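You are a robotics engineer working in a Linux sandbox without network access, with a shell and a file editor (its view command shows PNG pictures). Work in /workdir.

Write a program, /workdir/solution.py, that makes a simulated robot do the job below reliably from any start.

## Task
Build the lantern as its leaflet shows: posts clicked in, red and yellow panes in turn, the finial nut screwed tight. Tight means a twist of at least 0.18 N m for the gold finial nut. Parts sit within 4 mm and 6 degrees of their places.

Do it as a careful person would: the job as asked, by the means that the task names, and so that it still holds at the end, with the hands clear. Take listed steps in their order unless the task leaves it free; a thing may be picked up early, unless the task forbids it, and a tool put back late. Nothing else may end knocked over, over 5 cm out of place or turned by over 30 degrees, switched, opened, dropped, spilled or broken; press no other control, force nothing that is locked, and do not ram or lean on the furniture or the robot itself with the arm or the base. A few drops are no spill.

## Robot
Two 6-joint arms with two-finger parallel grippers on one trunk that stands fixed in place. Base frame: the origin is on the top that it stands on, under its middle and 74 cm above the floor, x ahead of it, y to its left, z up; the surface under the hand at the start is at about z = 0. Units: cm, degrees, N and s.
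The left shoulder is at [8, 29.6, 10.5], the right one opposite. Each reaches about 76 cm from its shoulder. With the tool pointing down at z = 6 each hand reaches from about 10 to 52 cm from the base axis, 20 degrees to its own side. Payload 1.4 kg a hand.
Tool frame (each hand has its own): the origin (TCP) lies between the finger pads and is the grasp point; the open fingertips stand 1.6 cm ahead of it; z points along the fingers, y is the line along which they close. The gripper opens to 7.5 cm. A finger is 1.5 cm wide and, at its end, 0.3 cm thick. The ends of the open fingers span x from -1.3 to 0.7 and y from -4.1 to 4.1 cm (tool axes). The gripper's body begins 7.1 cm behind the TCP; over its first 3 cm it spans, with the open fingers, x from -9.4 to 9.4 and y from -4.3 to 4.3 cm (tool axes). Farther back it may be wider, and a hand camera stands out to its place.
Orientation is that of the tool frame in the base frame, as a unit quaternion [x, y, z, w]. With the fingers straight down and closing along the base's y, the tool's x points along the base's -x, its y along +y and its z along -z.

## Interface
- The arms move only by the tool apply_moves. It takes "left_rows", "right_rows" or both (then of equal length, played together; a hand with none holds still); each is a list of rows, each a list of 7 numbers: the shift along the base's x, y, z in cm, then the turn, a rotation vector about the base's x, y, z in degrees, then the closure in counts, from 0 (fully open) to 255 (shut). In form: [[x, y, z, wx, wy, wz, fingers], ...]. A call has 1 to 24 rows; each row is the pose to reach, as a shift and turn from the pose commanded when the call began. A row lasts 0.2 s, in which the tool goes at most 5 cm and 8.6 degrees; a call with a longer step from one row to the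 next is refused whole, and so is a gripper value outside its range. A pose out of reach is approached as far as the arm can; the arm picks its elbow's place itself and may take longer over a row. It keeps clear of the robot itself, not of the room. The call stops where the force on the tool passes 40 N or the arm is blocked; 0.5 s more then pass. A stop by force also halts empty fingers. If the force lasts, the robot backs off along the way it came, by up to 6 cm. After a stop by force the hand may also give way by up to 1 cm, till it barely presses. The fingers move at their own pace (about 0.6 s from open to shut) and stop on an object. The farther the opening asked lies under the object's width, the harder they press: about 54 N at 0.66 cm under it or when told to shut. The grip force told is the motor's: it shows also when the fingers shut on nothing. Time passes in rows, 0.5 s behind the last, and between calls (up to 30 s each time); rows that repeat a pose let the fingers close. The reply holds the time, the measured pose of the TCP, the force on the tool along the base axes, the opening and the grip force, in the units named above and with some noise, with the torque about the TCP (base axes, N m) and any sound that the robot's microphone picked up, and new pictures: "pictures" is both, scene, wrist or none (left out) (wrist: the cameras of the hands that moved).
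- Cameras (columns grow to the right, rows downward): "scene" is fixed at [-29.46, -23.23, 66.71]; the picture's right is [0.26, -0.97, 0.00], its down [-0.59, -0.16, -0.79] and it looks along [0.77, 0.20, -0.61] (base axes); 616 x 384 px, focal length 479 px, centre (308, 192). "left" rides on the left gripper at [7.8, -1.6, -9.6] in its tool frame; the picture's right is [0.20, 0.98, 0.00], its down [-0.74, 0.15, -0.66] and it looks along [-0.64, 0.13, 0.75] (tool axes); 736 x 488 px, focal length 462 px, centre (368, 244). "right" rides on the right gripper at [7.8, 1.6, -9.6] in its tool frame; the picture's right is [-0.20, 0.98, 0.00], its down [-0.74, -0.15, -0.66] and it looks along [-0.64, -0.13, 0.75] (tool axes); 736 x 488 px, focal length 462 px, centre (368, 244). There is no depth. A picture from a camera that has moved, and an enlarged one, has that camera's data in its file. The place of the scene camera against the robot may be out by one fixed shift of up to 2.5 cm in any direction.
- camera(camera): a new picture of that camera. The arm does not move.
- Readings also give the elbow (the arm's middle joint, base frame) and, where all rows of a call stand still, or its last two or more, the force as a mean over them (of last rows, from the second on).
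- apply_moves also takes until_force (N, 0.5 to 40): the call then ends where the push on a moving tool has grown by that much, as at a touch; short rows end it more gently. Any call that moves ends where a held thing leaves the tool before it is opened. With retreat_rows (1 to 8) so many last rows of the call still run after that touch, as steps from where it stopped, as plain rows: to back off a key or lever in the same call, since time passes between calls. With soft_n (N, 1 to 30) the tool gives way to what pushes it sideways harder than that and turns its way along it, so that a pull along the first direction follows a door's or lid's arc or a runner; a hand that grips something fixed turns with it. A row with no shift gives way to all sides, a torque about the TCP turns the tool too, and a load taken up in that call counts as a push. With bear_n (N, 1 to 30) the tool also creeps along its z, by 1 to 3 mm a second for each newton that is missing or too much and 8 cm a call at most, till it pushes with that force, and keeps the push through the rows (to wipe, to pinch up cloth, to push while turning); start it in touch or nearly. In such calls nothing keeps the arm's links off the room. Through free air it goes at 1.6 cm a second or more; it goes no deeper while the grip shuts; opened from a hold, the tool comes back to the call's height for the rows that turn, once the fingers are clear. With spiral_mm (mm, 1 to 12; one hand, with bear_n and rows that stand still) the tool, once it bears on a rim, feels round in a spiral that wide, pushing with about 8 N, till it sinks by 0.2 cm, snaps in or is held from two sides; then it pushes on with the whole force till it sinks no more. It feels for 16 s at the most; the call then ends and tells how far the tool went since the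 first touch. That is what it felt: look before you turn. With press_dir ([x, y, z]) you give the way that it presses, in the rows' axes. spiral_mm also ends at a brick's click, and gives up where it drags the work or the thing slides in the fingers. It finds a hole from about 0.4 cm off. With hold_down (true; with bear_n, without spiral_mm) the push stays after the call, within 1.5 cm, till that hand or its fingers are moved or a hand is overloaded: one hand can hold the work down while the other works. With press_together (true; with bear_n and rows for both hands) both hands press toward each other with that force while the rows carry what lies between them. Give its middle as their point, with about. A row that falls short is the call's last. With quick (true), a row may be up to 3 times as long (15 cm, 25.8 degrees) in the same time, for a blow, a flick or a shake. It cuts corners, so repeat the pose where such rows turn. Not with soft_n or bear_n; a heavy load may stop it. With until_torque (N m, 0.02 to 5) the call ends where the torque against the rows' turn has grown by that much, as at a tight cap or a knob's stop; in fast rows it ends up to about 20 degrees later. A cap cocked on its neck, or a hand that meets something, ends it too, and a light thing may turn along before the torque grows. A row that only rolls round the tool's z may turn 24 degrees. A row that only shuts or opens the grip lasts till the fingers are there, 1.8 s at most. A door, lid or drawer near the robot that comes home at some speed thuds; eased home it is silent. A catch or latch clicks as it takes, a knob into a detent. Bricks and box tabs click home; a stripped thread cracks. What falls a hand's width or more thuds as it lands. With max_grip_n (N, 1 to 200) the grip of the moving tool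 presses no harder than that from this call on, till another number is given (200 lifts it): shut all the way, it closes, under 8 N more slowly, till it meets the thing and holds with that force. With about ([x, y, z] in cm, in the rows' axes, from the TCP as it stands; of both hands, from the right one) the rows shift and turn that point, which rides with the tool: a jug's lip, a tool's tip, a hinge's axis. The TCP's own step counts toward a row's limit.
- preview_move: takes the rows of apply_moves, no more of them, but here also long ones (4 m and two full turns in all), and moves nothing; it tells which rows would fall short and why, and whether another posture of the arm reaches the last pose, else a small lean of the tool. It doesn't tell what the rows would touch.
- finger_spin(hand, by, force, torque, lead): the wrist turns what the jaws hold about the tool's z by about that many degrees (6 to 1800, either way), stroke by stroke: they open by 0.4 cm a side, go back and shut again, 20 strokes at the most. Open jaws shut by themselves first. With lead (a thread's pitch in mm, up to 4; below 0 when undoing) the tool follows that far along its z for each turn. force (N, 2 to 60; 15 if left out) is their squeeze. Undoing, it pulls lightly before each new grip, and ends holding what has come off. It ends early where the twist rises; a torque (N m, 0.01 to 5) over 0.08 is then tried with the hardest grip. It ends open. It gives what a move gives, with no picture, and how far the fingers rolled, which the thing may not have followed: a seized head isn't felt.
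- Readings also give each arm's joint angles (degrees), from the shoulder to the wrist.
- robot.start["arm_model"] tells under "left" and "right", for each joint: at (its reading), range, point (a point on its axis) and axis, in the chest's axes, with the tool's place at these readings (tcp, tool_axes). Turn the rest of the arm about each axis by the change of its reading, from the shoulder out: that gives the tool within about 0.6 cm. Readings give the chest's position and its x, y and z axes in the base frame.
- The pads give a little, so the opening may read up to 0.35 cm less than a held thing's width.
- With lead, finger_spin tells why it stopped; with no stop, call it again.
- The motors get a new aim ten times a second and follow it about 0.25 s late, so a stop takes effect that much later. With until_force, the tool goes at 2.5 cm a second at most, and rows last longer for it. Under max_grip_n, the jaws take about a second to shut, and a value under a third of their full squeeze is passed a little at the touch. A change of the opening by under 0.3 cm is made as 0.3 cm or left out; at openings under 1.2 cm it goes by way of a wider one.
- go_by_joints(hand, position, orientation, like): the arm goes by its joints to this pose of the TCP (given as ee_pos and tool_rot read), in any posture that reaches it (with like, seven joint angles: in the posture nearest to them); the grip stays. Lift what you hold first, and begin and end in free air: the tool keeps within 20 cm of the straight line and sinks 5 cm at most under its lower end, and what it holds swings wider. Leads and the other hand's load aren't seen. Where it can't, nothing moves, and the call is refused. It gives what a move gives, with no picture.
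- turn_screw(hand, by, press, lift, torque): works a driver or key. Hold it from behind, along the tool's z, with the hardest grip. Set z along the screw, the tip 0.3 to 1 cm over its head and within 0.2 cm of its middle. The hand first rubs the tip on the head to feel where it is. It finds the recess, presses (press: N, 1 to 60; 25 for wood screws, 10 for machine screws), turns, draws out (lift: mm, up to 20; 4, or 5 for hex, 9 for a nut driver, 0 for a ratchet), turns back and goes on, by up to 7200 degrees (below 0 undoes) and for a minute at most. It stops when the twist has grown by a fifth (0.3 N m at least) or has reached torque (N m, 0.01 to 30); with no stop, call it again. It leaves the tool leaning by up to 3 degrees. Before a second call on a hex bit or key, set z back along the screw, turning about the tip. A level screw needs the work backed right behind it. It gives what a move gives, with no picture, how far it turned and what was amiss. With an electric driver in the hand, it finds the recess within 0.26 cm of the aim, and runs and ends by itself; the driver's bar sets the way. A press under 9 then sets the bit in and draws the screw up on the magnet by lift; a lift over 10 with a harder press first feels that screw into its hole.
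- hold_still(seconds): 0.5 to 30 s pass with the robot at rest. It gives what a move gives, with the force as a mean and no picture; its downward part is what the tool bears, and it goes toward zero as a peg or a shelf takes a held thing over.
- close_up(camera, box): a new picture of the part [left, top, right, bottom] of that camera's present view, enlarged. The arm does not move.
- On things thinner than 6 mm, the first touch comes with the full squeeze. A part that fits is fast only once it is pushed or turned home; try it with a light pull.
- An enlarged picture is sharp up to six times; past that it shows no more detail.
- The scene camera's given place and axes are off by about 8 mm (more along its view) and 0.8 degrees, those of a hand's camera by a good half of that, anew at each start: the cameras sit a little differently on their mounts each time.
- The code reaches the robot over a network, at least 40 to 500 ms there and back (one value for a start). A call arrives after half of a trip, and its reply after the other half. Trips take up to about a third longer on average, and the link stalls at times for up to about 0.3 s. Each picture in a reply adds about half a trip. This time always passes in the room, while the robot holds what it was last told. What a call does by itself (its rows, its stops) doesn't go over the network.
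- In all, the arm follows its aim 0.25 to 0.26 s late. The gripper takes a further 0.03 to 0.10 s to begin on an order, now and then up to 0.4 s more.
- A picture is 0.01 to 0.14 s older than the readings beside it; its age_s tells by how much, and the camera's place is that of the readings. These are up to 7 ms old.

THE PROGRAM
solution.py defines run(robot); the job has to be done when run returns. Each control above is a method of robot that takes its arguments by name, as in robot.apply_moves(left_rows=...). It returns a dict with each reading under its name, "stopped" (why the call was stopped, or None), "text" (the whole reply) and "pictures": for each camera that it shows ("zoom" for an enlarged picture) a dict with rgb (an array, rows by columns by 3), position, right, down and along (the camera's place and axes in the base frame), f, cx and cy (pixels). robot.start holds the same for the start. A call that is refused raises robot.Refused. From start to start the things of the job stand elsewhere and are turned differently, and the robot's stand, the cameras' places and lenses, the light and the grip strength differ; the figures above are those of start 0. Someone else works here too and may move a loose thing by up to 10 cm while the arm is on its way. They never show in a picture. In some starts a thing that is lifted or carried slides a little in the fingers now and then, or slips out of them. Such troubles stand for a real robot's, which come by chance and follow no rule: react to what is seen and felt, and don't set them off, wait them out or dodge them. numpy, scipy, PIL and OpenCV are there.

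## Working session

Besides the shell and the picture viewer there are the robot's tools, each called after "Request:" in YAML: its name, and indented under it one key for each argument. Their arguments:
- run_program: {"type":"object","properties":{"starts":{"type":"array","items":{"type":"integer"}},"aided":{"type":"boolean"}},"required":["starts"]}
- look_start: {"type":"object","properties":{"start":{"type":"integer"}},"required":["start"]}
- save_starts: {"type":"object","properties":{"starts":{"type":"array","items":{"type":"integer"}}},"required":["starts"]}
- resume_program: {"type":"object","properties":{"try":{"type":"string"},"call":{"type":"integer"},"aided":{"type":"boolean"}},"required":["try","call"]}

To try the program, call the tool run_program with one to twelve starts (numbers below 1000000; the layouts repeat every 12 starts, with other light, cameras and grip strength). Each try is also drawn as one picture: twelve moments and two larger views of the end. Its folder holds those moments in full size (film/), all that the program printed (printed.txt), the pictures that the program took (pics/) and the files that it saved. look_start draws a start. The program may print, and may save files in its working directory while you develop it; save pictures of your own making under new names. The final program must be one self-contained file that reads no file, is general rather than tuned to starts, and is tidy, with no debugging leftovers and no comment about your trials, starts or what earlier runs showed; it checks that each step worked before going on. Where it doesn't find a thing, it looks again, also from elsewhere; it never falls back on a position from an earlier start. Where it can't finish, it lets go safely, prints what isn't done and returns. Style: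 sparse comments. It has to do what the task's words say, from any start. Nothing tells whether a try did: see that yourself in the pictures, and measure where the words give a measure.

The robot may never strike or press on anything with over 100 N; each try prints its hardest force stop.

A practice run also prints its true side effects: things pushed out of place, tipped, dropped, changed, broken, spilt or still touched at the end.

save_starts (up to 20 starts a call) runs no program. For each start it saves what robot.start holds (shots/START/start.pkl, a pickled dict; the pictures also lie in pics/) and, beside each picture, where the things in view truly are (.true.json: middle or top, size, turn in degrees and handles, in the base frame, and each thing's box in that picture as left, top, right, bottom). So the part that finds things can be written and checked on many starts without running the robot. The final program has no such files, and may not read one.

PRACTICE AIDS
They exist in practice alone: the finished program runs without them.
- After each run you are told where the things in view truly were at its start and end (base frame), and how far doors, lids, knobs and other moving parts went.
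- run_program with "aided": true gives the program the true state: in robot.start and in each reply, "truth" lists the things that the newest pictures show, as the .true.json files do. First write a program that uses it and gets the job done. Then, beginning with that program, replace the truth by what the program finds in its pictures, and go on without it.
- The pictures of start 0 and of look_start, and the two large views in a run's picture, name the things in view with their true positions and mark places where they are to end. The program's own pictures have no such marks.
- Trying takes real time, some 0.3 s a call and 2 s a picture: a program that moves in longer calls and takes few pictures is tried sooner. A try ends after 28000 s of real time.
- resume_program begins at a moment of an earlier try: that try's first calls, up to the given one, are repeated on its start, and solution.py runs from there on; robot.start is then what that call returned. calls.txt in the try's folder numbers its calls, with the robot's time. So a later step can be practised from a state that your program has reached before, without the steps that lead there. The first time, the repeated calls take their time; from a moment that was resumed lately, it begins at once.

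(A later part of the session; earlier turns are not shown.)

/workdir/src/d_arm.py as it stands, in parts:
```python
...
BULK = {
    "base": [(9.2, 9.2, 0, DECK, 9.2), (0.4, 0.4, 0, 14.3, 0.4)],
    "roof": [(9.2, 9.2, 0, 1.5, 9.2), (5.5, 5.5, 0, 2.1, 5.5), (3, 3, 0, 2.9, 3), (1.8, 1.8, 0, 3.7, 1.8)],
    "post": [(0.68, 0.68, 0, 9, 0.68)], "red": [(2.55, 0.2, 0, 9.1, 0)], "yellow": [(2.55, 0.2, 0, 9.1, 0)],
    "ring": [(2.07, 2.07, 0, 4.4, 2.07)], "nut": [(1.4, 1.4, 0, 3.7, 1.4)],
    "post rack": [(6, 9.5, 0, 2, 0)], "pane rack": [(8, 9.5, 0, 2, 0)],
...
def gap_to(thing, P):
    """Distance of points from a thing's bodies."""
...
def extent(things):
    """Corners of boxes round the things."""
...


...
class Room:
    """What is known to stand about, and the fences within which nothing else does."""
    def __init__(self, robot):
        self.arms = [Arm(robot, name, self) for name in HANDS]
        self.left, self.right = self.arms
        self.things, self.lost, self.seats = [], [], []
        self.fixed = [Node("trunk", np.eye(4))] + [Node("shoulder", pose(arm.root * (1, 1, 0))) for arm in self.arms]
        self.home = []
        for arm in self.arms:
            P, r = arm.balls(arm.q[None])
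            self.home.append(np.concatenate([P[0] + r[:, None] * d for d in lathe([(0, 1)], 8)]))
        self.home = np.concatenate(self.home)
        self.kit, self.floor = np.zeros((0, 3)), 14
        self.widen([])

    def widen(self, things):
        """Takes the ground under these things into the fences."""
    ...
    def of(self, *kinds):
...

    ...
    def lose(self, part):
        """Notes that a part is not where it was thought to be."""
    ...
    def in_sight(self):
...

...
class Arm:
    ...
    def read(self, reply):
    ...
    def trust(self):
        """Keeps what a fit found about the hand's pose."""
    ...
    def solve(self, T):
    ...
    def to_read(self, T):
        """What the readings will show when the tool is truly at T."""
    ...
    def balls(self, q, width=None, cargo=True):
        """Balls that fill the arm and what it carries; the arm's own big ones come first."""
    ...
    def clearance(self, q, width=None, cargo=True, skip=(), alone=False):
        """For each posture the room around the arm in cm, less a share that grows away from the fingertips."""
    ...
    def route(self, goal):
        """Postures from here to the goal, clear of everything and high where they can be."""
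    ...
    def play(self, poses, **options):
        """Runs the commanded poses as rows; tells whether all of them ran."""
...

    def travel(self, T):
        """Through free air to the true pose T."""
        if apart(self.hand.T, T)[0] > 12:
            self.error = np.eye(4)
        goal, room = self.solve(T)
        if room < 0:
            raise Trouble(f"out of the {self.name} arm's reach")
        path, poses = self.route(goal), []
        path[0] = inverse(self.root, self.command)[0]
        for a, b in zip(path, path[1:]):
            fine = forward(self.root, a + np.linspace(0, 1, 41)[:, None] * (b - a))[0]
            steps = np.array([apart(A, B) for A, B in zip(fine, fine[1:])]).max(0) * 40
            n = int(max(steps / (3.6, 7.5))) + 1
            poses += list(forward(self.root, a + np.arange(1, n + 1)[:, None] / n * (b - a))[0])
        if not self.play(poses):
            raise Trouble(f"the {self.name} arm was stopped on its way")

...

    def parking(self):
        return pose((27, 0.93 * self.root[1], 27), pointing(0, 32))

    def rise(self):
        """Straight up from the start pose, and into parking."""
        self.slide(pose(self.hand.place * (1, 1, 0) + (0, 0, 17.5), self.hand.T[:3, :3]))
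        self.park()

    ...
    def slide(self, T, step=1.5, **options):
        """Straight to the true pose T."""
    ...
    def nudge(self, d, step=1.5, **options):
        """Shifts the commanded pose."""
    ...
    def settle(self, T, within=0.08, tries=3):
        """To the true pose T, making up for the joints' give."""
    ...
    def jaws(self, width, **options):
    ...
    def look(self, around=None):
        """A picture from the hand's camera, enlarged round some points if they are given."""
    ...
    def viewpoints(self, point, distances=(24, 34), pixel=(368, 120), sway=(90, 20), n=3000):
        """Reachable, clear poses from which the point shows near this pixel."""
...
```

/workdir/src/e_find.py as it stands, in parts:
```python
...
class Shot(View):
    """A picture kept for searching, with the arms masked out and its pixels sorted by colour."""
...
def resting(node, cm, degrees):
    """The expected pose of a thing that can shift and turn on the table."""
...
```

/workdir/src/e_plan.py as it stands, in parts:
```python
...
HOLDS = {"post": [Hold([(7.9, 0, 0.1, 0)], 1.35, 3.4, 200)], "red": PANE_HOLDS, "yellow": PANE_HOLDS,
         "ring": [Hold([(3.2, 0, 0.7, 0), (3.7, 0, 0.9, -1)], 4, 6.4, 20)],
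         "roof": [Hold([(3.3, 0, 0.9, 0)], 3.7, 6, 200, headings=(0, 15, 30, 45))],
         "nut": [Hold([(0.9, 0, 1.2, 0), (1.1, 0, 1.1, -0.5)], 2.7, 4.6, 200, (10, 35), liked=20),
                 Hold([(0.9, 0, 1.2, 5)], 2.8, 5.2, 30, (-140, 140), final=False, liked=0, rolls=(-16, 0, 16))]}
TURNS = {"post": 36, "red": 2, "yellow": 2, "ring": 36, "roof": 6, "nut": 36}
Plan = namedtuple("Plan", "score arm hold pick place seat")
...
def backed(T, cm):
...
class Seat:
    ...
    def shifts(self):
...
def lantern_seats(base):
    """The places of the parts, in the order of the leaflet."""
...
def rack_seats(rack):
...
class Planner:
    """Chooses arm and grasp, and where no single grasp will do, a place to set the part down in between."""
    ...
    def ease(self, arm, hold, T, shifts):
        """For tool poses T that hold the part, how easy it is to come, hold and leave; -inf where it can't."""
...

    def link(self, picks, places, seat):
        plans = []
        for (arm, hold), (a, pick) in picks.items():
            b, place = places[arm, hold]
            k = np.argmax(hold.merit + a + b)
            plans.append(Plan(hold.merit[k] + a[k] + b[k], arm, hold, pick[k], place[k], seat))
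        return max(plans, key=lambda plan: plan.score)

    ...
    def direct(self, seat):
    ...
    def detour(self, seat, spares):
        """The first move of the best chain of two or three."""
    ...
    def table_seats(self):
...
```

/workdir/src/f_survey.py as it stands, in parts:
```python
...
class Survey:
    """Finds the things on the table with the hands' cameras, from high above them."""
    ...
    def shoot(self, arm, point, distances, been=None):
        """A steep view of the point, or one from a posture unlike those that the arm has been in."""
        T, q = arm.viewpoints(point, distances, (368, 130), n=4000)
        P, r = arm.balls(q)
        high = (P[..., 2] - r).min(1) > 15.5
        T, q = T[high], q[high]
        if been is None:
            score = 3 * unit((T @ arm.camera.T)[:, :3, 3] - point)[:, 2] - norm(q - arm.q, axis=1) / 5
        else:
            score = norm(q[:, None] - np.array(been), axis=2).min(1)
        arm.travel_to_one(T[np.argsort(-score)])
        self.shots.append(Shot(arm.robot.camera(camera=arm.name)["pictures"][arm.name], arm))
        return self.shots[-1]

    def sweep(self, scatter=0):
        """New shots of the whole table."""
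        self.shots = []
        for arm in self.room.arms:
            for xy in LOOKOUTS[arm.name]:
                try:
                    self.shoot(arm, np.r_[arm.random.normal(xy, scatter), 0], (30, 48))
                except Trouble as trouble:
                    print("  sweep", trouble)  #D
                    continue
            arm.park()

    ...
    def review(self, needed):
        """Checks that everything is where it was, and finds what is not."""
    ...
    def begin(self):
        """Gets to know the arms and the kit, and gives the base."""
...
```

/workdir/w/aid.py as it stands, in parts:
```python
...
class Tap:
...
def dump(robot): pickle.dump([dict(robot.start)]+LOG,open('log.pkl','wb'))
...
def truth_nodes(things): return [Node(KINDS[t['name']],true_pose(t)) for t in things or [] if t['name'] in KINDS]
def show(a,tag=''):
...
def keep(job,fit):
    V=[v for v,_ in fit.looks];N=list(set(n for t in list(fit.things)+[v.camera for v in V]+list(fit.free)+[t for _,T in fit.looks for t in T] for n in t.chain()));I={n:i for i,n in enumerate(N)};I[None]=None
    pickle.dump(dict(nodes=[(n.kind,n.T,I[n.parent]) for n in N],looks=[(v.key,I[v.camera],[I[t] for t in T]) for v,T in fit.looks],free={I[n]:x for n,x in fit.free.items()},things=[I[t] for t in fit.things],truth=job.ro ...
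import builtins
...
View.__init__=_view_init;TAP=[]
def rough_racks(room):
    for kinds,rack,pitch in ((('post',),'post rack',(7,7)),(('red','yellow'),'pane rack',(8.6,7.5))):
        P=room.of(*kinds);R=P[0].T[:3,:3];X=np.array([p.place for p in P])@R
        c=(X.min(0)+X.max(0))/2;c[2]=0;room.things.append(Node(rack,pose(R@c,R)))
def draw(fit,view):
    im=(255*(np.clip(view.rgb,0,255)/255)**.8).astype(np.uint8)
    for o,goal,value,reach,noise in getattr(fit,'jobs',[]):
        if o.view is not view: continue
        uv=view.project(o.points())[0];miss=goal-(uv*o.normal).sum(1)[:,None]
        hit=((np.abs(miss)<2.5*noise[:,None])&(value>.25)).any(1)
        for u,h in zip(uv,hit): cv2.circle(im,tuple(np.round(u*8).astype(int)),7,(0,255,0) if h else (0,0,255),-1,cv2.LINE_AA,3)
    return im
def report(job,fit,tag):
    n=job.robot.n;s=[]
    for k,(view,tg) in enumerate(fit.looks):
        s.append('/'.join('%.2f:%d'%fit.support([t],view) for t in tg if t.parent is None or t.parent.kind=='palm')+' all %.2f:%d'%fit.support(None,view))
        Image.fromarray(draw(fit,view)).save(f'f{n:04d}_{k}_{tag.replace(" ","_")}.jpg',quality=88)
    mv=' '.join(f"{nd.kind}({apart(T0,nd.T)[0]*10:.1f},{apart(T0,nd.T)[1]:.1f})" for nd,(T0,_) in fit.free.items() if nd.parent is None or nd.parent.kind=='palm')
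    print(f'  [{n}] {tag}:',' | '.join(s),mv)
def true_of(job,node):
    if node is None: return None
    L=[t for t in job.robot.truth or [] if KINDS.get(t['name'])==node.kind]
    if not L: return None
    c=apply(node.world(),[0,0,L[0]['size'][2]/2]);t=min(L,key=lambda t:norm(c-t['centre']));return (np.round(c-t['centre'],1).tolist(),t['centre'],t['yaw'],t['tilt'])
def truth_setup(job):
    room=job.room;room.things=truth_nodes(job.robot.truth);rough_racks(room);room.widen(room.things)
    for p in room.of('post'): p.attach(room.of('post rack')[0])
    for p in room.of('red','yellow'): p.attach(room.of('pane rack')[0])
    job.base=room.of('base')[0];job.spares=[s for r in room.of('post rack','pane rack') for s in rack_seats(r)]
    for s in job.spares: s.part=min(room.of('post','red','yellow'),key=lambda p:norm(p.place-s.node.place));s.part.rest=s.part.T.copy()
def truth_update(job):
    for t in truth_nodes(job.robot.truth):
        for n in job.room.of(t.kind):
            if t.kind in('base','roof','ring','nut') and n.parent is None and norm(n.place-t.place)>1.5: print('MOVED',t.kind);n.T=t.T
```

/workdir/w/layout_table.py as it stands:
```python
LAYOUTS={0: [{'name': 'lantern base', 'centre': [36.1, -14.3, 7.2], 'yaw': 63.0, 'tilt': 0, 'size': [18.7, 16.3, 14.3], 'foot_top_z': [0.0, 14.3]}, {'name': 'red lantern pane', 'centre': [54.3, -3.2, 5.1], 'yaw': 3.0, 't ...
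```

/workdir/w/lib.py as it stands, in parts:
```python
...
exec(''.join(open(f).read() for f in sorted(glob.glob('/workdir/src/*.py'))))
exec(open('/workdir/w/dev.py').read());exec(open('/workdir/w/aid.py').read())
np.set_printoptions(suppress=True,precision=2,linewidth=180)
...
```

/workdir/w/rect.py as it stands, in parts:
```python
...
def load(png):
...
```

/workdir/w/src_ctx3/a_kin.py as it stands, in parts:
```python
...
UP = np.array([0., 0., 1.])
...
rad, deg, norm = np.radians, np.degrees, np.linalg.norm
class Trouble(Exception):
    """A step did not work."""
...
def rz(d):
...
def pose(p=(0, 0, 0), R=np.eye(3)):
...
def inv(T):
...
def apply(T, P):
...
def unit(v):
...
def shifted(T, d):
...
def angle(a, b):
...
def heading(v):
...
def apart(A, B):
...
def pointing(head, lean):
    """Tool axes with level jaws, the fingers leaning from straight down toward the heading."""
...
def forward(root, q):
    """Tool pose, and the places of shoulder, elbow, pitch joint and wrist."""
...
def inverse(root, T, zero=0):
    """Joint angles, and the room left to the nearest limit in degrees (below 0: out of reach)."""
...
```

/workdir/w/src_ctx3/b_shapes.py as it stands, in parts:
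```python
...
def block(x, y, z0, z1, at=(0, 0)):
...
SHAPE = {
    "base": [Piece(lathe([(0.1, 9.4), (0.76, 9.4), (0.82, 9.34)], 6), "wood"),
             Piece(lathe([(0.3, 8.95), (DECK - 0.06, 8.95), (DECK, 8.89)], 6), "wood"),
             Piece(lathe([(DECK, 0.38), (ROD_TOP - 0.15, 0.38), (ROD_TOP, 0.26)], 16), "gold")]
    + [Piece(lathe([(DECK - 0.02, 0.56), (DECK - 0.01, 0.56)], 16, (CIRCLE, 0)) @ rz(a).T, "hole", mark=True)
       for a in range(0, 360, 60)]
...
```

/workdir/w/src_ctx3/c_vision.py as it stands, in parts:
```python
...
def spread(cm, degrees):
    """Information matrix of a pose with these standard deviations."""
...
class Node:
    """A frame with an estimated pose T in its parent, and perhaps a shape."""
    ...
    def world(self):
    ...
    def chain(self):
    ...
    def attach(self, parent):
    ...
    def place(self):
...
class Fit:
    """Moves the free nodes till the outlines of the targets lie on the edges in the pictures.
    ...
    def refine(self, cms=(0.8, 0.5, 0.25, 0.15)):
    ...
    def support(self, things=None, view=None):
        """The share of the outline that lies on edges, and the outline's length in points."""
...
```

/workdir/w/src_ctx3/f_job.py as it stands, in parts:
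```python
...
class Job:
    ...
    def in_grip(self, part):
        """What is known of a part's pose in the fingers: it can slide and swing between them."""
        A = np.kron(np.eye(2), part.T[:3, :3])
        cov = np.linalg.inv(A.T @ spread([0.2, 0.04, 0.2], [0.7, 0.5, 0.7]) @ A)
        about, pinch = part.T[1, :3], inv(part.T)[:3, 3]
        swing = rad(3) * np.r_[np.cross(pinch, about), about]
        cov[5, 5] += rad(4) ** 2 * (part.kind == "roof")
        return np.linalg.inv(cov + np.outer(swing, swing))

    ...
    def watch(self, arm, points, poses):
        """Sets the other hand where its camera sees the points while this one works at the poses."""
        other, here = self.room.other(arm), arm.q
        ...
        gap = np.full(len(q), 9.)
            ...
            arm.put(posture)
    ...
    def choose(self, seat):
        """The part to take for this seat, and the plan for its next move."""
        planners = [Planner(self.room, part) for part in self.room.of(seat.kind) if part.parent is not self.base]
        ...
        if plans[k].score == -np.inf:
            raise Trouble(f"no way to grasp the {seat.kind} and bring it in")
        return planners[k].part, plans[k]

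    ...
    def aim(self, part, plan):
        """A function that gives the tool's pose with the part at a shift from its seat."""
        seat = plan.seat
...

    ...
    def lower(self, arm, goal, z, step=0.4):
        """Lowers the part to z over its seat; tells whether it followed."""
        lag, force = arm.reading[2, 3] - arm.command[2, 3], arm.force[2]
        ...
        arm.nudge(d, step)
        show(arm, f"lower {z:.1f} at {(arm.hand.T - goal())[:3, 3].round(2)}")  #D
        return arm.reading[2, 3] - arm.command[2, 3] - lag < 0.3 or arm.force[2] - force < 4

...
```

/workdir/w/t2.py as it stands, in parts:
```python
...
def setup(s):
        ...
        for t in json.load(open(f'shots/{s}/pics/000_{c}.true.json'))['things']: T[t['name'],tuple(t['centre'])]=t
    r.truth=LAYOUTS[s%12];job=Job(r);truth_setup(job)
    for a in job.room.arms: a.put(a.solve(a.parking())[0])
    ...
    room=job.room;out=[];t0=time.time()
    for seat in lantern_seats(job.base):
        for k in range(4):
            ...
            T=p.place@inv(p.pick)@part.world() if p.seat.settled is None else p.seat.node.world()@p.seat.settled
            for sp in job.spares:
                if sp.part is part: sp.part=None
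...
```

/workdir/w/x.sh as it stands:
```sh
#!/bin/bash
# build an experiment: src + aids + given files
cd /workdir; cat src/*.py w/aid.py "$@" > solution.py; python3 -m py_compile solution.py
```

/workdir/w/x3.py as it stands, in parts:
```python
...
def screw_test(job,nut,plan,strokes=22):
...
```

```bash
cd /workdir && python3 - <<'E'
def sub(f,a,b,n=1):
    s=open(f).read();assert s.count(a)>=1,(f,a);open(f,'w').write(s.replace(a,b))
f='/workdir/src/d_arm.py'
sub(f,"np.zeros((0, 3)), 14","np.zeros((0, 3)), 15")
sub(f,"(0, 0, 17.5), self.hand.T[:3, :3]))","(0, 0, 18.5), pointing(0, 16)))")
s=open(f).read()
i=s.index('    def travel(self, T):');j=s.index('    def parking(self):')
s=s[:i]+'''    def travel(self, T, midway=None, path=None):
        """Through free air to the true pose T. midway is called before the hand comes down among the things."""
        if apart(self.hand.T, T)[0] > 12:
            self.error = np.eye(4)
        goal, room = self.solve(T)
        if room < 0:
            raise Trouble(f"out of the {self.name} arm's reach")
        path, q = self.route(goal) if path is None else path, []
        path[0], path[-1] = inverse(self.root, self.command)[0], goal
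        for a, b in zip(path, path[1:]):
            fine = forward(self.root, a + np.linspace(0, 1, 41)[:, None] * (b - a))[0]
            steps = np.array([apart(A, B) for A, B in zip(fine, fine[1:])]).max(0) * 40
            n = int(max(steps / (3.6, 7.5))) + 1
            q += list(a + np.arange(1, n + 1)[:, None] / n * (b - a))
        P, r = self.balls(np.array(q))
        k = max(np.flatnonzero((P[..., 2] - r).min(1) > 11.5), default=-1) + 1
        poses = forward(self.root, np.array(q))[0]
        for leg, then in ((poses[:k], midway), (poses[k:], None)) if midway and 0 < k < len(q) else ((poses, None),):
            if not self.play(leg):
                raise Trouble(f"the {self.name} arm was stopped on its way")
            if then:
                then()

    def travel_to_one(self, poses, midway=None):
        """To the first of these poses that there is a way to."""
        for _ in range(4):
            if not len(poses):
                break
            try:
                path = self.route(self.solve(poses[0])[0])
            except Trouble:
                poses = poses[norm(poses[:, :3, 3] - poses[0, :3, 3], axis=1) > 8]
            else:
                return self.travel(poses[0], midway, path)
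        raise Trouble(f"no place for the {self.name} hand to look from")

'''+s[j:]
open(f,'w').write(s)
E
git mv 2>/dev/null; mv src/f_job.py w/f_job_old.py; cat > src/g_job.py <<'E'


# ----------------------------------------------------------------- handling

# Points that the watching hand should see, from the mouth of each seat.
SIGHTS = {"post": [(0, 0, 0.2), (0, 0, 0.9), (0, 0, 2), (0, 0, 5)], "ring": [(0, 0, -6), (0, 0, -0.5), (0, 0, 0.5), (0, 0, 2)],
          "red": [(x, 0, z) for x in (-2.2, 2.2) for z in (0.3, 1, 4, 8)], "roof": [(0, 0, -11), (0, 0, -7), (0, 0, 3)],
          "nut": [(0, 0, -0.4), (0, 0, 0.5), (0, 0, 1.5), (0, 0, 3)]}
SIGHTS["yellow"] = SIGHTS["red"]


def in_grip(part):
    """What is known of a part's pose in the fingers: it can slide and swing between them."""
    A = np.kron(np.eye(2), part.T[:3, :3])
    cov = np.linalg.inv(A.T @ spread([0.2, 0.04, 0.2], [0.7, 0.5, 0.7]) @ A)
    about, pinch = part.T[1, :3], inv(part.T)[:3, 3]
    sway = rad(3) * np.r_[np.cross(pinch, about), about]
    cov[5, 5] += rad(4) ** 2 * (part.kind == "roof")
    return part.T.copy(), np.linalg.inv(cov + np.outer(sway, sway))


class Job:
    def __init__(self, robot):
        self.room = Room(robot)
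        self.survey, self.steps, self.plan = Survey(self.room), [], None

    def fix(self, arms, anchor, cm, loose=None, glance=False):
        """Looks with these hands and refines their poses, the anchor's and those of the parts on it or in a hand."""
        family = self.room.family(anchor)
        held = [arm.held for arm in arms if arm.held]
        free = {arm.hand: (arm.hand.T.copy(), spread(0.4 * cm, 0.6 * cm)) for arm in arms}
        free.update({part: in_grip(part) for part in held})
        free.update({part: (part.rest, spread(0.3, 4) if part is loose else spread(0.1, 1)) for part in family if part.parent})
        free[anchor] = resting(anchor, 0.15, 8 if anchor.kind in ("nut", "post") else 0.6)
        around = np.concatenate([extent([t]) + d for t in family + held for d in (-1.5, 1.5)])
        fit = Fit([(arm.look(around), family + held) for arm in arms], free, self.room.in_sight())
        before = {node: node.T for node in free}
        keep(self, fit)  #D
        share, length = fit.refine([c for c in (1.8, 1.2, 0.8, 0.5) if c <= cm] + [0.25, 0.15]).support(family)
        report(self, fit, ("glance " if glance else "fix ") + anchor.kind)  #D
        if glance or share < 0.55 or length < 15:
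            for node, T in before.items():
                node.T = T
            if not glance or (share < 0.4 and length > 25):
                raise Trouble(f"the {anchor.kind} is not seen where it was")
        for arm in arms:
            arm.trust()
        return fit

    def glance(self, arm, anchor):
        return lambda: self.fix([arm], anchor, 1.2, glance=True)

    def watch(self, arm, anchor, points, poses):
        """Sets the other hand where its camera sees the points while this one works at the poses."""
        other, here = self.room.other(arm), arm.q
        T, q = other.viewpoints(points.mean(0), (22, 50), (368, 120), (220, 60), 7000)
        T, q = np.r_[other.hand.T[None], T[:500]], np.r_[other.q[None], q[:500]]
        gap = np.full(len(q), 9.)
        for posture in arm.solve(np.array(poses))[0]:
            arm.put(posture)
            gap = np.minimum(gap, other.clearance(q))
        B, r = arm.balls(arm.q[None], cargo=False)
        across = arm.hand.T[:3, 1]
        arm.put(here)
        camera = T @ other.camera.T
        C = apply(inv(camera), points)
        uv = other.lens[:2] + other.lens[2] * C[..., :2] / np.maximum(C[..., 2:], 1)
        shown = (uv > 30).all(2) & (uv[..., 0] < 700) & (uv[..., 1] < np.minimum(150 + np.abs(uv[..., 0] - 380), 450))
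        sight = points + unit(camera[:, None, :3, 3] - points)[:, None] * np.arange(1, 22, 0.4)[:, None, None]
        for k in range(len(q)):
            shown[k] &= (norm(sight[k, ::2, :, None] - B[0], axis=-1) > r + 0.2).all((0, 2))
        for thing in self.room.things:
            if arm.hand not in thing.chain():
                shown &= (gap_to(thing, sight) > 0.1).all(1) | (gap_to(thing, points) < 0)
        way = unit(points.mean(0) - camera[:, :3, 3])
        P, s = other.balls(q)
        score = (8 * shown.mean(1) + 4 * np.abs(way @ across) - norm(C.mean(1), axis=1) / 20 - 2 * np.abs(way[:, 2] + 0.55)
                 + np.minimum(gap, 4) / 2 + np.minimum((P[..., 2] - s).min(1), 16) / 5)
        order = np.argsort(-score)
        order = order[gap[order] > 1.5]
        print("  watch", len(order), [(shown[i].mean().round(2), gap[i].round(1), way[i].round(2), abs(way[i] @ across).round(2)) for i in order[:1]])  #D
        other.travel_to_one(T[order], self.glance(other, anchor))

    def spares(self, planner):
        kind = planner.part.kind
        if kind in ("ring", "roof", "nut"):
            return planner.table_seats()
        return [s for s in self.room.seats if s.holder is not self.base and not s.part and (s.kind == "post") == (kind == "post")]

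    def choose(self, seat):
        """The part to take for this seat, and the plan for its next move."""
        built = [s.part for s in self.steps]
        planners = [Planner(self.room, part) for part in self.room.of(seat.kind) if part not in built]
        plans = [planner.direct(seat) for planner in planners]
        if max((plan.score for plan in plans), default=0) < 2:
            for k, planner in enumerate(planners):
                plan = planner.detour(seat, self.spares(planner))
                if plan and plan.score - 3 > plans[k].score:
                    plans[k] = plan._replace(score=plan.score - 3)
        if max((plan.score for plan in plans), default=-np.inf) == -np.inf:
            raise Trouble(f"no way to grasp the {seat.kind} and bring it in")
        k = np.argmax([plan.score for plan in plans])
        return planners[k].part, plans[k]

    def onward(self, arm, seat):
        """A new plan for the part that is already in the hand."""
        planner = Planner(self.room, arm.held)
        for seats in ([seat] if self.plan.hold.final else [], [self.plan.seat] * (self.plan.seat is not seat), self.spares(planner)):
            plans = [planner.as_held(arm, self.plan.hold, s) for s in seats]
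            if plans and max(plan.score for plan in plans) > -np.inf:
                return arm.held, max(plans, key=lambda plan: plan.score)
        raise Trouble(f"no place to bring the {arm.held.kind} to")

    def take(self, part, plan):
        arm, hold = plan.arm, plan.hold
        anchor, grasp = part.chain()[-1], inv(part.world()) @ plan.pick
        self.park(self.room.other(arm))
        arm.jaws(hold.opening)
        arm.travel(backed(plan.pick, 5), self.glance(arm, anchor))
        self.fix([arm], anchor, 1.2)
        try:
            if not arm.slide(backed(part.world() @ grasp, 1.5)):
                raise Trouble(f"the hand was stopped near the {part.kind}")
            arm.settle(backed(part.world() @ grasp, 1.5), 0.15, 1)
            seen = self.fix([arm], anchor, 0.5).support([part])[0]
            arm.settle(part.world() @ grasp, 0.1, 3)
            arm.jaws(0, max_grip_n=hold.grip)
            show(arm, "closed")  #D
            if not max(hold.width - 0.5, 0.15) < arm.width < hold.width + 0.4:
                if seen < 0.4:
                    self.room.lose(part)
                raise Trouble(f"the fingers did not get the {part.kind}")
        except Trouble:
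            arm.jaws(hold.opening)
            arm.slide(backed(arm.hand.T, 5))
            raise
        for seat in self.room.seats:
            if seat.part is part:
                seat.part = None
        part.attach(arm.hand)
        part.T[1, 3] -= apply(part.T, (0, 0, hold.height))[1]
        arm.held = part
        arm.nudge((0, 0, 3), 0.7)

    def aim(self, part, plan):
        """A function that gives the tool's pose with the part at a shift from its seat."""
        seat = plan.seat
        now = inv(seat.node.world()) @ plan.place @ part.T
        wanted = min(seat.poses, key=lambda T: apart(T, now)[1])
        if seat.holder and TURNS[part.kind] > 6:
            wanted = wanted @ pose(R=rz(heading((inv(wanted) @ now)[:3, 0])))
        return lambda d=(0, 0, 0): shifted(seat.node.world() @ wanted @ inv(part.T), d)

    def sight(self, arm, holder, cm):
        """Both hands look at the held part and at where it is to go."""
        fit = self.fix([arm, self.room.other(arm)], holder, cm)
        if fit.support([arm.held])[0] < 0.5:
            raise Trouble(f"the {arm.held.kind} is not seen well in the fingers")

    def hover(self, plan, goal):
        """Brings the part just over the mouth of its seat."""
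        arm, over = plan.arm, plan.seat.shifts()[-1]
        for _ in range(4):
            arm.settle(goal(over), 0.1, 2)
            before = arm.hand.place - goal(over)[:3, 3]
            self.sight(arm, plan.seat.holder, 0.5)
            print("  miss", np.round(apart(arm.hand.T, goal(over)), 2), true_of(self, arm.held), true_of(self, plan.seat.holder))  #D
            if norm(arm.hand.place - goal(over)[:3, 3] - before) < 0.25 and apart(arm.hand.T, goal(over))[1] < 2:
                break
        arm.settle(goal(over), 0.06, 3)

    def lower(self, arm, goal, z, step=0.4):
        """Lowers the part to z over its seat; tells whether it followed."""
        lag, force = arm.reading[2, 3] - arm.command[2, 3], arm.force[2]
        ran = arm.nudge(goal((0, 0, z))[:3, 3] - arm.hand.place, step)
        show(arm, f"lower {z:.1f} at {(arm.hand.T - goal())[:3, 3].round(2)}")  #D
        return ran and (arm.reading[2, 3] - arm.command[2, 3] - lag < 0.3 or arm.force[2] - force < 4)

    def enter(self, plan, goal):
        arm, seat = plan.arm, plan.seat
        for _ in range(4):
            self.hover(plan, goal)
            if self.lower(arm, goal, max(seat.mouth - 0.8, 0)):
                return
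            arm.slide(goal(seat.shifts()[-1]), 0.5)
        raise Trouble(f"the {seat.kind} does not go in")

    def click(self, arm, goal):
        """Presses a post home."""
        self.lower(arm, goal, 0)
        for _ in range(10):
            if "snap" in arm.reply["text"] or arm.reply["stopped"]:
                break
            arm.nudge((0, 0, -0.4), 0.2)
            show(arm, "press")  #D
        heard = "snap" in arm.reply["text"]
        arm.slide(goal((0, 0, -0.1)), 0.5)
        if not heard:
            raise Trouble("the post did not click")

    def release(self, plan, T):
        """Lets go of the part, which comes to rest at T, and draws the hand back."""
        arm, seat, part = plan.arm, plan.seat, plan.arm.held
        arm.held, seat.part = None, part
        arm.jaws(plan.hold.opening)
        part.parent, part.T = None, T
        part.attach(seat.holder)
        part.rest = part.T.copy()
        arm.slide(backed(arm.hand.T, 5))

    def confirm(self, plan):
        """Sees that the part sits in its seat."""
        seat, part = plan.seat, plan.seat.part
        fit = self.fix([plan.arm, self.room.other(plan.arm)], seat.holder, 0.8, loose=part)
        middle = (0, 0, BULK[part.kind][-1][3] / 2)
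        cm, degrees = norm(apply(part.T, middle) - apply(part.rest, middle)), angle(part.axis, UP)
        print("  confirm", part.kind, np.round(fit.support([part]), 2), round(cm, 2), round(degrees, 1), true_of(self, part))  #D
        if fit.support([part])[0] < 0.45 or cm > 0.6 or degrees > 8:
            if fit.support([part])[0] < 0.6:
                self.room.lose(part)
            seat.part, part.rest = None, part.T.copy()
            raise Trouble(f"the {part.kind} does not sit right")

    def put(self, part, plan):
        arm, seat, goal = plan.arm, plan.seat, self.aim(part, plan)
        self.park(self.room.other(arm))
        arm.travel(goal(seat.shifts()[0]), seat.holder and self.glance(arm, seat.holder))
        if not seat.holder:
            arm.slide(goal(seat.shifts()[-1]))
            self.lower(arm, goal, -0.15, 0.3)
            return self.release(plan, goal() @ part.T if seat.settled is None else seat.node.world() @ seat.settled)
        points = apply(seat.node.world(), np.array(SIGHTS[part.kind]) + (0, 0, seat.mouth))
        self.watch(arm, seat.holder, points, [backed(goal(), 5), goal(), *map(goal, seat.shifts())])
        self.sight(arm, seat.holder, 1.2)
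        try:
            if len(seat.way) > 2:
                arm.settle(goal(seat.shifts()[0]), 0.15, 2)
            for d in seat.shifts()[1:]:
                arm.slide(goal(d), 0.8)
            self.enter(plan, goal)
            if part.kind == "nut":
                return self.tighten(plan)
            if part.kind == "post" and seat.holder is self.base:
                self.click(arm, goal)
            else:
                self.lower(arm, goal, -0.1, 0.6)
        except Trouble:
            if arm.held:
                for d in seat.shifts()[::-1]:
                    arm.slide(goal(d), 0.8)
            raise
        self.release(plan, goal() @ part.T)
        self.confirm(plan)

    def tighten(self, plan):
        screw_test(self, plan)  #D

    def park(self, *arms):
        """Parks these arms; if one finds no way, the other arm makes room first."""
        for arm in arms:
            try:
                arm.park()
            except Trouble:
                self.room.other(arm).park()
                arm.park()

    def fill(self, seat):
        """Brings a part into this seat, and starts afresh after a setback."""
        setbacks, unsure = 0, False
        for _ in range(20):
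            try:
                if unsure:
                    self.park(*self.room.arms)
                    self.survey.review(["base", seat.kind])
                    unsure = False
                if self.plan and self.plan.arm.held:
                    part, self.plan = self.onward(self.plan.arm, seat)
                else:
                    part, self.plan = self.choose(seat)
                    tell_plan(self, seat)  #D
                    self.take(part, self.plan)
                self.put(part, self.plan)
            except Trouble as trouble:
                print("Setback:", trouble)
                setbacks, unsure = setbacks + 1, True
                if setbacks > 6:
                    raise
            if seat.part:
                return
        raise Trouble(f"the {seat.kind} could not be brought in")

    def build(self):
        if not self.steps:
            self.base = self.survey.begin()
            self.steps = lantern_seats(self.base)
            self.room.seats += self.steps
        for seat in self.steps:
            if not seat.part:
                checkpoint(self)  #D
                self.fill(seat)
        self.park(*self.room.arms)
E
python3 - <<'E'
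def sub(f,a,b,n=1):
    s=open(f).read();assert s.count(a)>=1,(f,a);open(f,'w').write(s.replace(a,b))
f='/workdir/src/e_plan.py'
sub(f,'''    def link(self, picks''','''    def as_held(self, arm, hold, seat):
        """The best way into a seat with the grasp that the hand has now."""
        T = seat.node.world() @ seat.poses @ inv(self.part.T)
        score = self.ease(arm, hold, T, seat.shifts())
        return Plan(score.max(), arm, hold, None, T[score.argmax()], seat)

    def link(self, picks''')
f='/workdir/w/aid.py'
s=open(f).read()
i=s.index('def rough_racks');j=s.index('def draw(')
s=s[:i]+s[j:]
i=s.index('def truth_setup')
s=s[:i]+'''def rough_racks(room):
    for kinds,rack in ((('post',),'post rack'),(('red','yellow'),'pane rack')):
        P=room.of(*kinds);R=P[0].T[:3,:3];X=np.array([p.place for p in P])@R
        c=(X.min(0)+X.max(0))/2;c[2]=0;room.things.append(Node(rack,pose(R@c,R)))
def truth_setup(job,truth):
    room=job.room;room.things=truth_nodes(truth);rough_racks(room);room.widen(room.things);room.floor=0
    for p in room.of('post'): p.attach(room.of('post rack')[0])
    for p in room.of('red','yellow'): p.attach(room.of('pane rack')[0])
    job.base=room.of('base')[0];room.seats=[s for r in room.of('post rack','pane rack') for s in rack_seats(r)]
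    for s in room.seats: s.part=min(room.of('post','red','yellow'),key=lambda p:norm(p.place-s.node.place));s.part.rest=s.part.T.copy()
    job.steps=lantern_seats(job.base);room.seats+=job.steps
import io,zlib,base64
class Saver(pickle.Pickler):
    def persistent_id(s,o):
        if isinstance(o,type) and globals().get(o.__name__) is o and o.__module__==Trouble.__module__: return ('c',o.__name__)
        if isinstance(o,Tap): return ('r',0)
        if isinstance(o,Hold): return ('h',[(k,v.index(o)) for k,v in HOLDS.items() if o in v][0])
        if isinstance(o,list):
            for k,v in SHAPE.items():
                if o is v: return ('s',k)
def dumps(o):
    b=io.BytesIO();Saver(b).dump(o);return b.getvalue()
def loads(b,robot=None):
    class L(pickle.Unpickler):
        def persistent_load(s,p): return {'c':lambda k:globals()[k],'r':lambda k:robot,'s':lambda k:SHAPE[k],'h':lambda k:HOLDS[k[0]][k[1]]}[p[0]](p[1])
    return L(io.BytesIO(b)).load()
def checkpoint(job):
    shots,job.survey.shots=job.survey.shots,[];r=TAP[0]
    for a in job.room.arms: a.reply=None
    open(f's{r.n:04d}.pkl','wb').write(dumps(job));job.survey.shots=shots;print(f'CHECKPOINT {r.n} t={r.last["time"]:.0f}')
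def keep_survey(sv):
    if not TAP: return
    shots,sv.shots=sv.shots,[]
    for a in sv.room.arms: a.reply=None
    open(f'v{TAP[0].n:04d}.pkl','wb').write(dumps((sv,[(s.key,s.arm,s.q,s.camera.T,s.other_q) for s in shots])));sv.shots=shots
_si=Shot.__init__
def _shot_init(s,p,arm): _si(s,p,arm);s.other_q=arm.room.other(arm).q
Shot.__init__=_shot_init
def tell_plan(job,seat):
    p=job.plan;print(seat.kind.upper(),'' if p.seat is seat else 'DETOUR',p.seat.node.place.round(1),round(p.score,1),p.arm.name,'lean',angle(p.pick[:3,2],-UP).round(),angle(p.place[:3,2],-UP).round())
np.set_printoptions(suppress=True,precision=2,linewidth=200,legacy='1.25')
'''
s=s.replace("job.robot","TAP[0]")
open(f,'w').write(s)
s=open('/workdir/w/t2.py').read()
s=s.replace("r.truth=LAYOUTS[s%12];job=Job(r);truth_setup(job)","job=Job(r);truth_setup(job,LAYOUTS[s%12])").replace("in lantern_seats(job.base)","in job.steps").replace("job.spares","job.room.seats")
open('/workdir/w/t2.py','w').write(s)
E
cat > w/x4.py <<'E'
def run(robot):
    robot=Tap(robot);job=Job(robot)
    try:
        t=time.process_time();base=job.survey.begin()
        print('cpu',round(time.process_time()-t),'calls',robot.n,'pics',robot.pics)
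        print('FOUND',' '.join(f"{t.kind}({t.place[0]:.1f},{t.place[1]:.1f},{heading(t.T[:3,2] if t.kind=='nut' else t.T[:3,0]):.0f})" for t in job.room.things if t.parent is None),[t.kind[0] for t in job.room.of('red','yellow')])
    except Exception: traceback.print_exc()
E
w/x.sh w/x4.py && python3 w/t2.py 11
```

```text
11 29s ~riL6/5 riR8/50 poR13/15 poR13/15 poR13/15 poR13/10 poR13/10 poR13/20 reL11/35 reR7/30 reR3/60 yeL9/45 yeR8/45 yeR5/45 roR12/30 ~nuL5/16(10s) ~nuL7/34(7s) nuL9/30
```

Request:
run_program:
  starts: [12,13]

```text
start 12: the program ran to its end; ended at 89 s after 37 calls; force stops 0; side effects: none; picture: runs/015_start12/film.png
truly, at the start (base frame, cm): lantern base middle [36.1, -14.3, 7.2], turned 63.0 degrees; red lantern pane middle [54.3, -3.2, 5.1], turned 3.0 degrees; yellow lantern pane middle [62.9, -2.8, 5.1], turned 3.0 degrees; red lantern pane middle [62.5, 4.7, 5.1], turned 3.0 degrees; yellow lantern pane middle [53.9, 4.2, 5.1], turned 3.0 degrees; red lantern pane middle [53.6, 11.7, 5.1], turned 3.0 degrees; yellow lantern pane middle [62.2, 12.2, 5.1], turned 3.0 degrees; lantern roof middle [35.4, 17.9, 1.9], turned 0.0 degrees; lantern post middle [10.4, -12.5, 5.3], turned 1.0 degrees; lantern post middle [17.4, -12.4, 5.3], turned 1.0 degrees; lantern post middle [10.3, -5.5, 5.3], turned 1.0 degrees; lantern post middle [17.3, -5.4, 5.3], turned 1.0 degrees; lantern post middle [10.2, 1.5, 5.3], turned 1.0 degrees; lantern post middle [17.2, 1.6, 5.3], turned 1.0 degrees; gold finial nut middle [33.0, 5.2, 1.3], turned -111.0 degrees; lantern leaflet middle [36.0, 37.1, 13.3], turned 0.0 degrees
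truly, at the end (base frame, cm): lantern base middle [36.1, -14.3, 7.2], turned 63.0 degrees; red lantern pane middle [54.3, -3.2, 5.1], turned 3.0 degrees; yellow lantern pane middle [62.9, -2.8, 5.1], turned 3.0 degrees; red lantern pane middle [62.5, 4.7, 5.1], turned 3.0 degrees; yellow lantern pane middle [53.9, 4.2, 5.1], turned 3.0 degrees; red lantern pane middle [53.6, 11.7, 5.1], turned 3.0 degrees; yellow lantern pane middle [62.2, 12.2, 5.1], turned 3.0 degrees; lantern roof middle [35.4, 17.9, 1.9], turned 0.0 degrees; lantern post middle [10.4, -12.5, 5.3], turned 1.0 degrees; lantern post middle [17.4, -12.4, 5.3], turned 1.0 degrees; lantern post middle [10.3, -5.5, 5.3], turned 1.0 degrees; lantern post middle [17.3, -5.4, 5.3], turned 1.0 degrees; lantern post middle [10.2, 1.5, 5.3], turned 1.0 degrees; lantern post middle [17.2, 1.6, 5.3], turned 1.0 degrees; gold finial nut middle [33.0, 5.2, 1.3], turned -111.0 degrees; lantern leaflet middle [36.0, 37.1, 13.3], turned 0.0 degrees
mount left [  0.78 203.28]
mount right [  0.95 211.71]
  sweep no place for the left hand to look from
  sweep no place for the right hand to look from
  scan base 0.53 [ 37.  -14.5] [0.91]
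  sighting left 0.94 348
  sighting left 0.98 375
  sighting left 0.95 360
  sighting left 1.0 350
  sighting right 0.98 384
  sighting right 0.96 391
  sighting right 0.94 411
  sighting right 0.99 374
calib 0.68 [ 0.16 -0.13]
  scan pane rack 0.39 [58.5  4.5] [0.93]
  scan post rack 0.57 [14.5 -5.5] [0.93]
  scan roof 0.33 [36. 18.] [0.9]
  scan ring 0.77 [20.  14.5] [0.64]
  scan ring 0.58 [-1.5 10.5] [0.26]
  scan ring 0.54 [42. 25.] [0.1]
  scan ring 0.52 [52.  22.5] [0.15]
  scan ring 0.51 [ 15.5 -34.5] [0.04]
  scan nut 0.72 [33.5  5.5] [0.91 0.91 0.91]
cpu 6 calls 37 pics 12
FOUND base(36.6,-14.4,2) pane rack(58.8,4.3,3) post rack(14.3,-5.5,1) roof(35.9,18.1,-0) ring(20.0,14.5,8) nut(34.2,7.2,-111) ['r', 'y', 'r', 'y', 'r', 'y']

start 13: the program ran to its end; ended at 133 s after 60 calls; force stops 0; side effects: none; picture: runs/015_start13/film.png
truly, at the start (base frame, cm): lantern base middle [19.8, -12.8, 7.2], turned 66.0 degrees; red lantern pane middle [28.9, -31.3, 5.1], turned -103.0 degrees; yellow lantern pane middle [26.9, -39.6, 5.1], turned -103.0 degrees; red lantern pane middle [34.2, -41.4, 5.1], turned -103.0 degrees; yellow lantern pane middle [36.2, -33.0, 5.1], turned -103.0 degrees; red lantern pane middle [43.5, -34.7, 5.1], turned -103.0 degrees; yellow lantern pane middle [41.5, -43.1, 5.1], turned -103.0 degrees; ring light middle [44.8, 6.5, 2.2], turned -24.0 degrees; lantern roof middle [47.3, -14.6, 1.9], turned -97.0 degrees; lantern post middle [18.2, 20.0, 5.3], turned -82.0 degrees; lantern post middle [19.2, 13.1, 5.3], turned -82.0 degrees; lantern post middle [25.1, 21.0, 5.3], turned -82.0 degrees; lantern post middle [26.1, 14.0, 5.3], turned -82.0 degrees; lantern post middle [33.0, 15.0, 5.3], turned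 -82.0 degrees; gold finial nut middle [14.4, 3.2, 1.3], turned 147.0 degrees; short gold divider middle [41.0, 29.9, 1.8], turned 0.0 degrees
truly, at the end (base frame, cm): lantern base middle [19.8, -12.8, 7.2], turned 66.0 degrees; red lantern pane middle [28.9, -31.3, 5.1], turned -103.0 degrees; yellow lantern pane middle [26.9, -39.6, 5.1], turned -103.0 degrees; red lantern pane middle [34.2, -41.4, 5.1], turned -103.0 degrees; yellow lantern pane middle [36.2, -33.0, 5.1], turned -103.0 degrees; red lantern pane middle [43.5, -34.7, 5.1], turned -103.0 degrees; yellow lantern pane middle [41.5, -43.1, 5.1], turned -103.0 degrees; ring light middle [44.8, 6.5, 2.2], turned -24.0 degrees; lantern roof middle [47.3, -14.6, 1.9], turned -97.0 degrees; lantern post middle [32.1, 21.9, 5.3], turned -82.0 degrees; gold finial nut middle [14.4, 3.2, 1.3], turned 147.0 degrees; fork carton middle [26.0, 29.4, 2.8], turned -90.0 degrees; short gold divider middle [26.0, 33.4, 1.8], turned 0.0 degrees; divider holder middle [33.5, 32.7, 0.7], turned -90.0 degrees; long gold divider middle [33.5, 36.9, 1.8], turned 0.0 degrees; post holder middle [25.6, 17.5, 1.0], turned -82.0 degrees
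mount left [  0.82 202.06]
mount right [  0.68 198.51]
  sweep no place for the left hand to look from
  sweep no place for the right hand to look from
  scan base 0.25 [ 20.  -15.5] [0]
  scan base 0.25 [ 23.5 -15.5] [0.34]
  scan base 0.24 [ 21.5 -18.5] [0]
  scan base 0.22 [ 27.  -19.5] [0.02]
  scan base 0.21 [ 23.  -12.5] [0.11]
  sweep no place for the left hand to look from
  sweep no place for the right hand to look from
  scan base 0.15 [ 60.5 -31.5] [0.1]
  scan base 0.14 [ 65. -25.] [0.13]
  scan base 0.14 [ 62. -23.] [0.13]
  scan base 0.13 [ 57.  -29.5] [0.05]
  scan base 0.13 [ 65.  -30.5] [0.13]
  scan base 0.67 [ 21. -14.] [0.95]
  sighting left 0.92 372
  sighting left 0.92 328
  sighting left 0.98 357
  sighting left 0.97 327
  sighting right 0.97 409
  sighting right 0.91 411
  sighting right 0.88 450
  sighting right 0.95 405
calib 0.77 [-0.29  0.82]
  scan pane rack 0.45 [ 36.5 -36. ] [0.95]
  scan post rack 0.39 [25. 18.] [0.92]
  scan roof 0.68 [ 48. -13.] [0.92]
  scan ring 0.76 [44.5  8. ] [0.67]
  scan ring 0.68 [ -5.5 -15.5] [0.09]
  scan ring 0.66 [58.5 44.5] [0.11]
  scan ring 0.62 [-7.  -0.5] [0.19]
  scan ring 0.58 [-5.5 -4.5] [0.18]
  scan nut 0.8 [15.  3.] [0.93 0.93 0.93]
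cpu 8 calls 60 pics 22
FOUND base(20.4,-12.2,8) pane rack(36.6,-36.3,78) post rack(25.0,18.3,100) roof(47.9,-13.3,25) ring(44.3,7.8,-1) nut(16.1,2.6,149) ['y', 'r', 'y', 'r', 'y', 'r']
```

```bash
cd /workdir && python3 - <<'E'
def sub(f,a,b,n=1):
    s=open(f).read();assert s.count(a)>=1,(f,a);open(f,'w').write(s.replace(a,b))
f='/workdir/src/g_job.py'
sub(f,'''            self.enter(plan, goal)
            if part.kind == "nut":
                return self.tighten(plan)
''','''            if part.kind == "nut" and seat.holder is self.base:
                return self.tighten(plan, goal)
            self.enter(plan, goal)
''')
sub(f,'''    def tighten(self, plan):
        screw_test(self, plan)  #D''','''    def tighten(self, plan, goal):
        screw_test(self, plan, goal)  #D''')
f='/workdir/src/f_survey.py'
sub(f,"(30, 48))","(22, 48))")
sub(f,'''            score = 3 * unit((T @ arm.camera.T)[:, :3, 3] - point)[:, 2] - norm(q - arm.q, axis=1) / 5''','''            sight = (T @ arm.camera.T)[:, :3, 3] - point
            score = 3 * unit(sight)[:, 2] + np.minimum(norm(sight, axis=1), 36) / 15 - norm(q - arm.q, axis=1) / 5''')
E
cat > w/x5.py <<'E'
class Done(Exception): pass
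def peek(job,tag):
    r=TAP[0];a=job.room.other(job.plan.arm);a.look(apply(job.base.T,block(8,8,11,19)));T=r.truth or []
    print('  PEEK',tag,[(t['name'][-4:],t['centre'],t['yaw'],t['tilt']) for t in T if t['name'] in('lantern base','gold finial nut','lantern roof')])
def screw_test(job,plan,goal,strokes=24):
    arm,base=plan.arm,job.base;nut=arm.held
    job.hover(plan,goal);checkpoint(job)
    for z in (.5,.4,.3,.2,.1,0): job.lower(arm,goal,z)
    peek(job,'down')
    G=inv(nut.T);a=np.arange(-180,181,5);xy=nut.place[:2]
    at=lambda a,z: pose(np.r_[xy,z],rz(a))@G
    z=nut.place[2];a0=heading(nut.world()[:3,0]);q,room=arm.solve(at(a0+a,z));ok=(room>4)&(np.abs(q[:,4])<1.2)&(arm.clearance(q,4.6,False,[nut,base]+job.room.of('roof'))>0.5)
    hi=a0+5*(np.argmin(np.r_[ok[36:],False])-1);lo=a0-5*(np.argmin(np.r_[ok[36::-1],False])-1);print('range',lo-a0,hi-a0,'z',z)
    mid=(lo+hi)/2;lo,hi=max(lo,mid-60),min(hi,mid+60);now=a0;arm.held=None
    for k in range(strokes):
        n=int((now-lo)/7)+1
        arm.play(arm.to_read(at(np.linspace(now,lo,n+1)[1:],z-.2)),until_torque=.3);show(arm,f'turn {k} z {nut.place[2]:.2f} a {heading(nut.world()[:3,0])-lo:.0f}')
        stopped=arm.reply['stopped'];now=lo+(heading(nut.world()[:3,0])-lo+180)%360-180
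        arm.jaws(4.4)
        if k%3==0 or stopped: peek(job,k)
        if stopped and k>1: break
        arm.play(arm.to_read(at(np.linspace(now,hi,int((hi-now)/7)+2)[1:],z)));arm.settle(at(hi,z),.1,1);arm.jaws(0);now=hi
    arm.slide(backed(arm.hand.T,5))
    raise Done()
def run(robot):
    robot=Tap(robot);job=Job(robot)
    try: job.build()
    except Done: pass
    except Exception: traceback.print_exc()
    print('cpu',round(time.process_time()),'calls',robot.n,'pics',robot.pics)
E
w/x.sh w/x5.py
```

```text
(no output)
```

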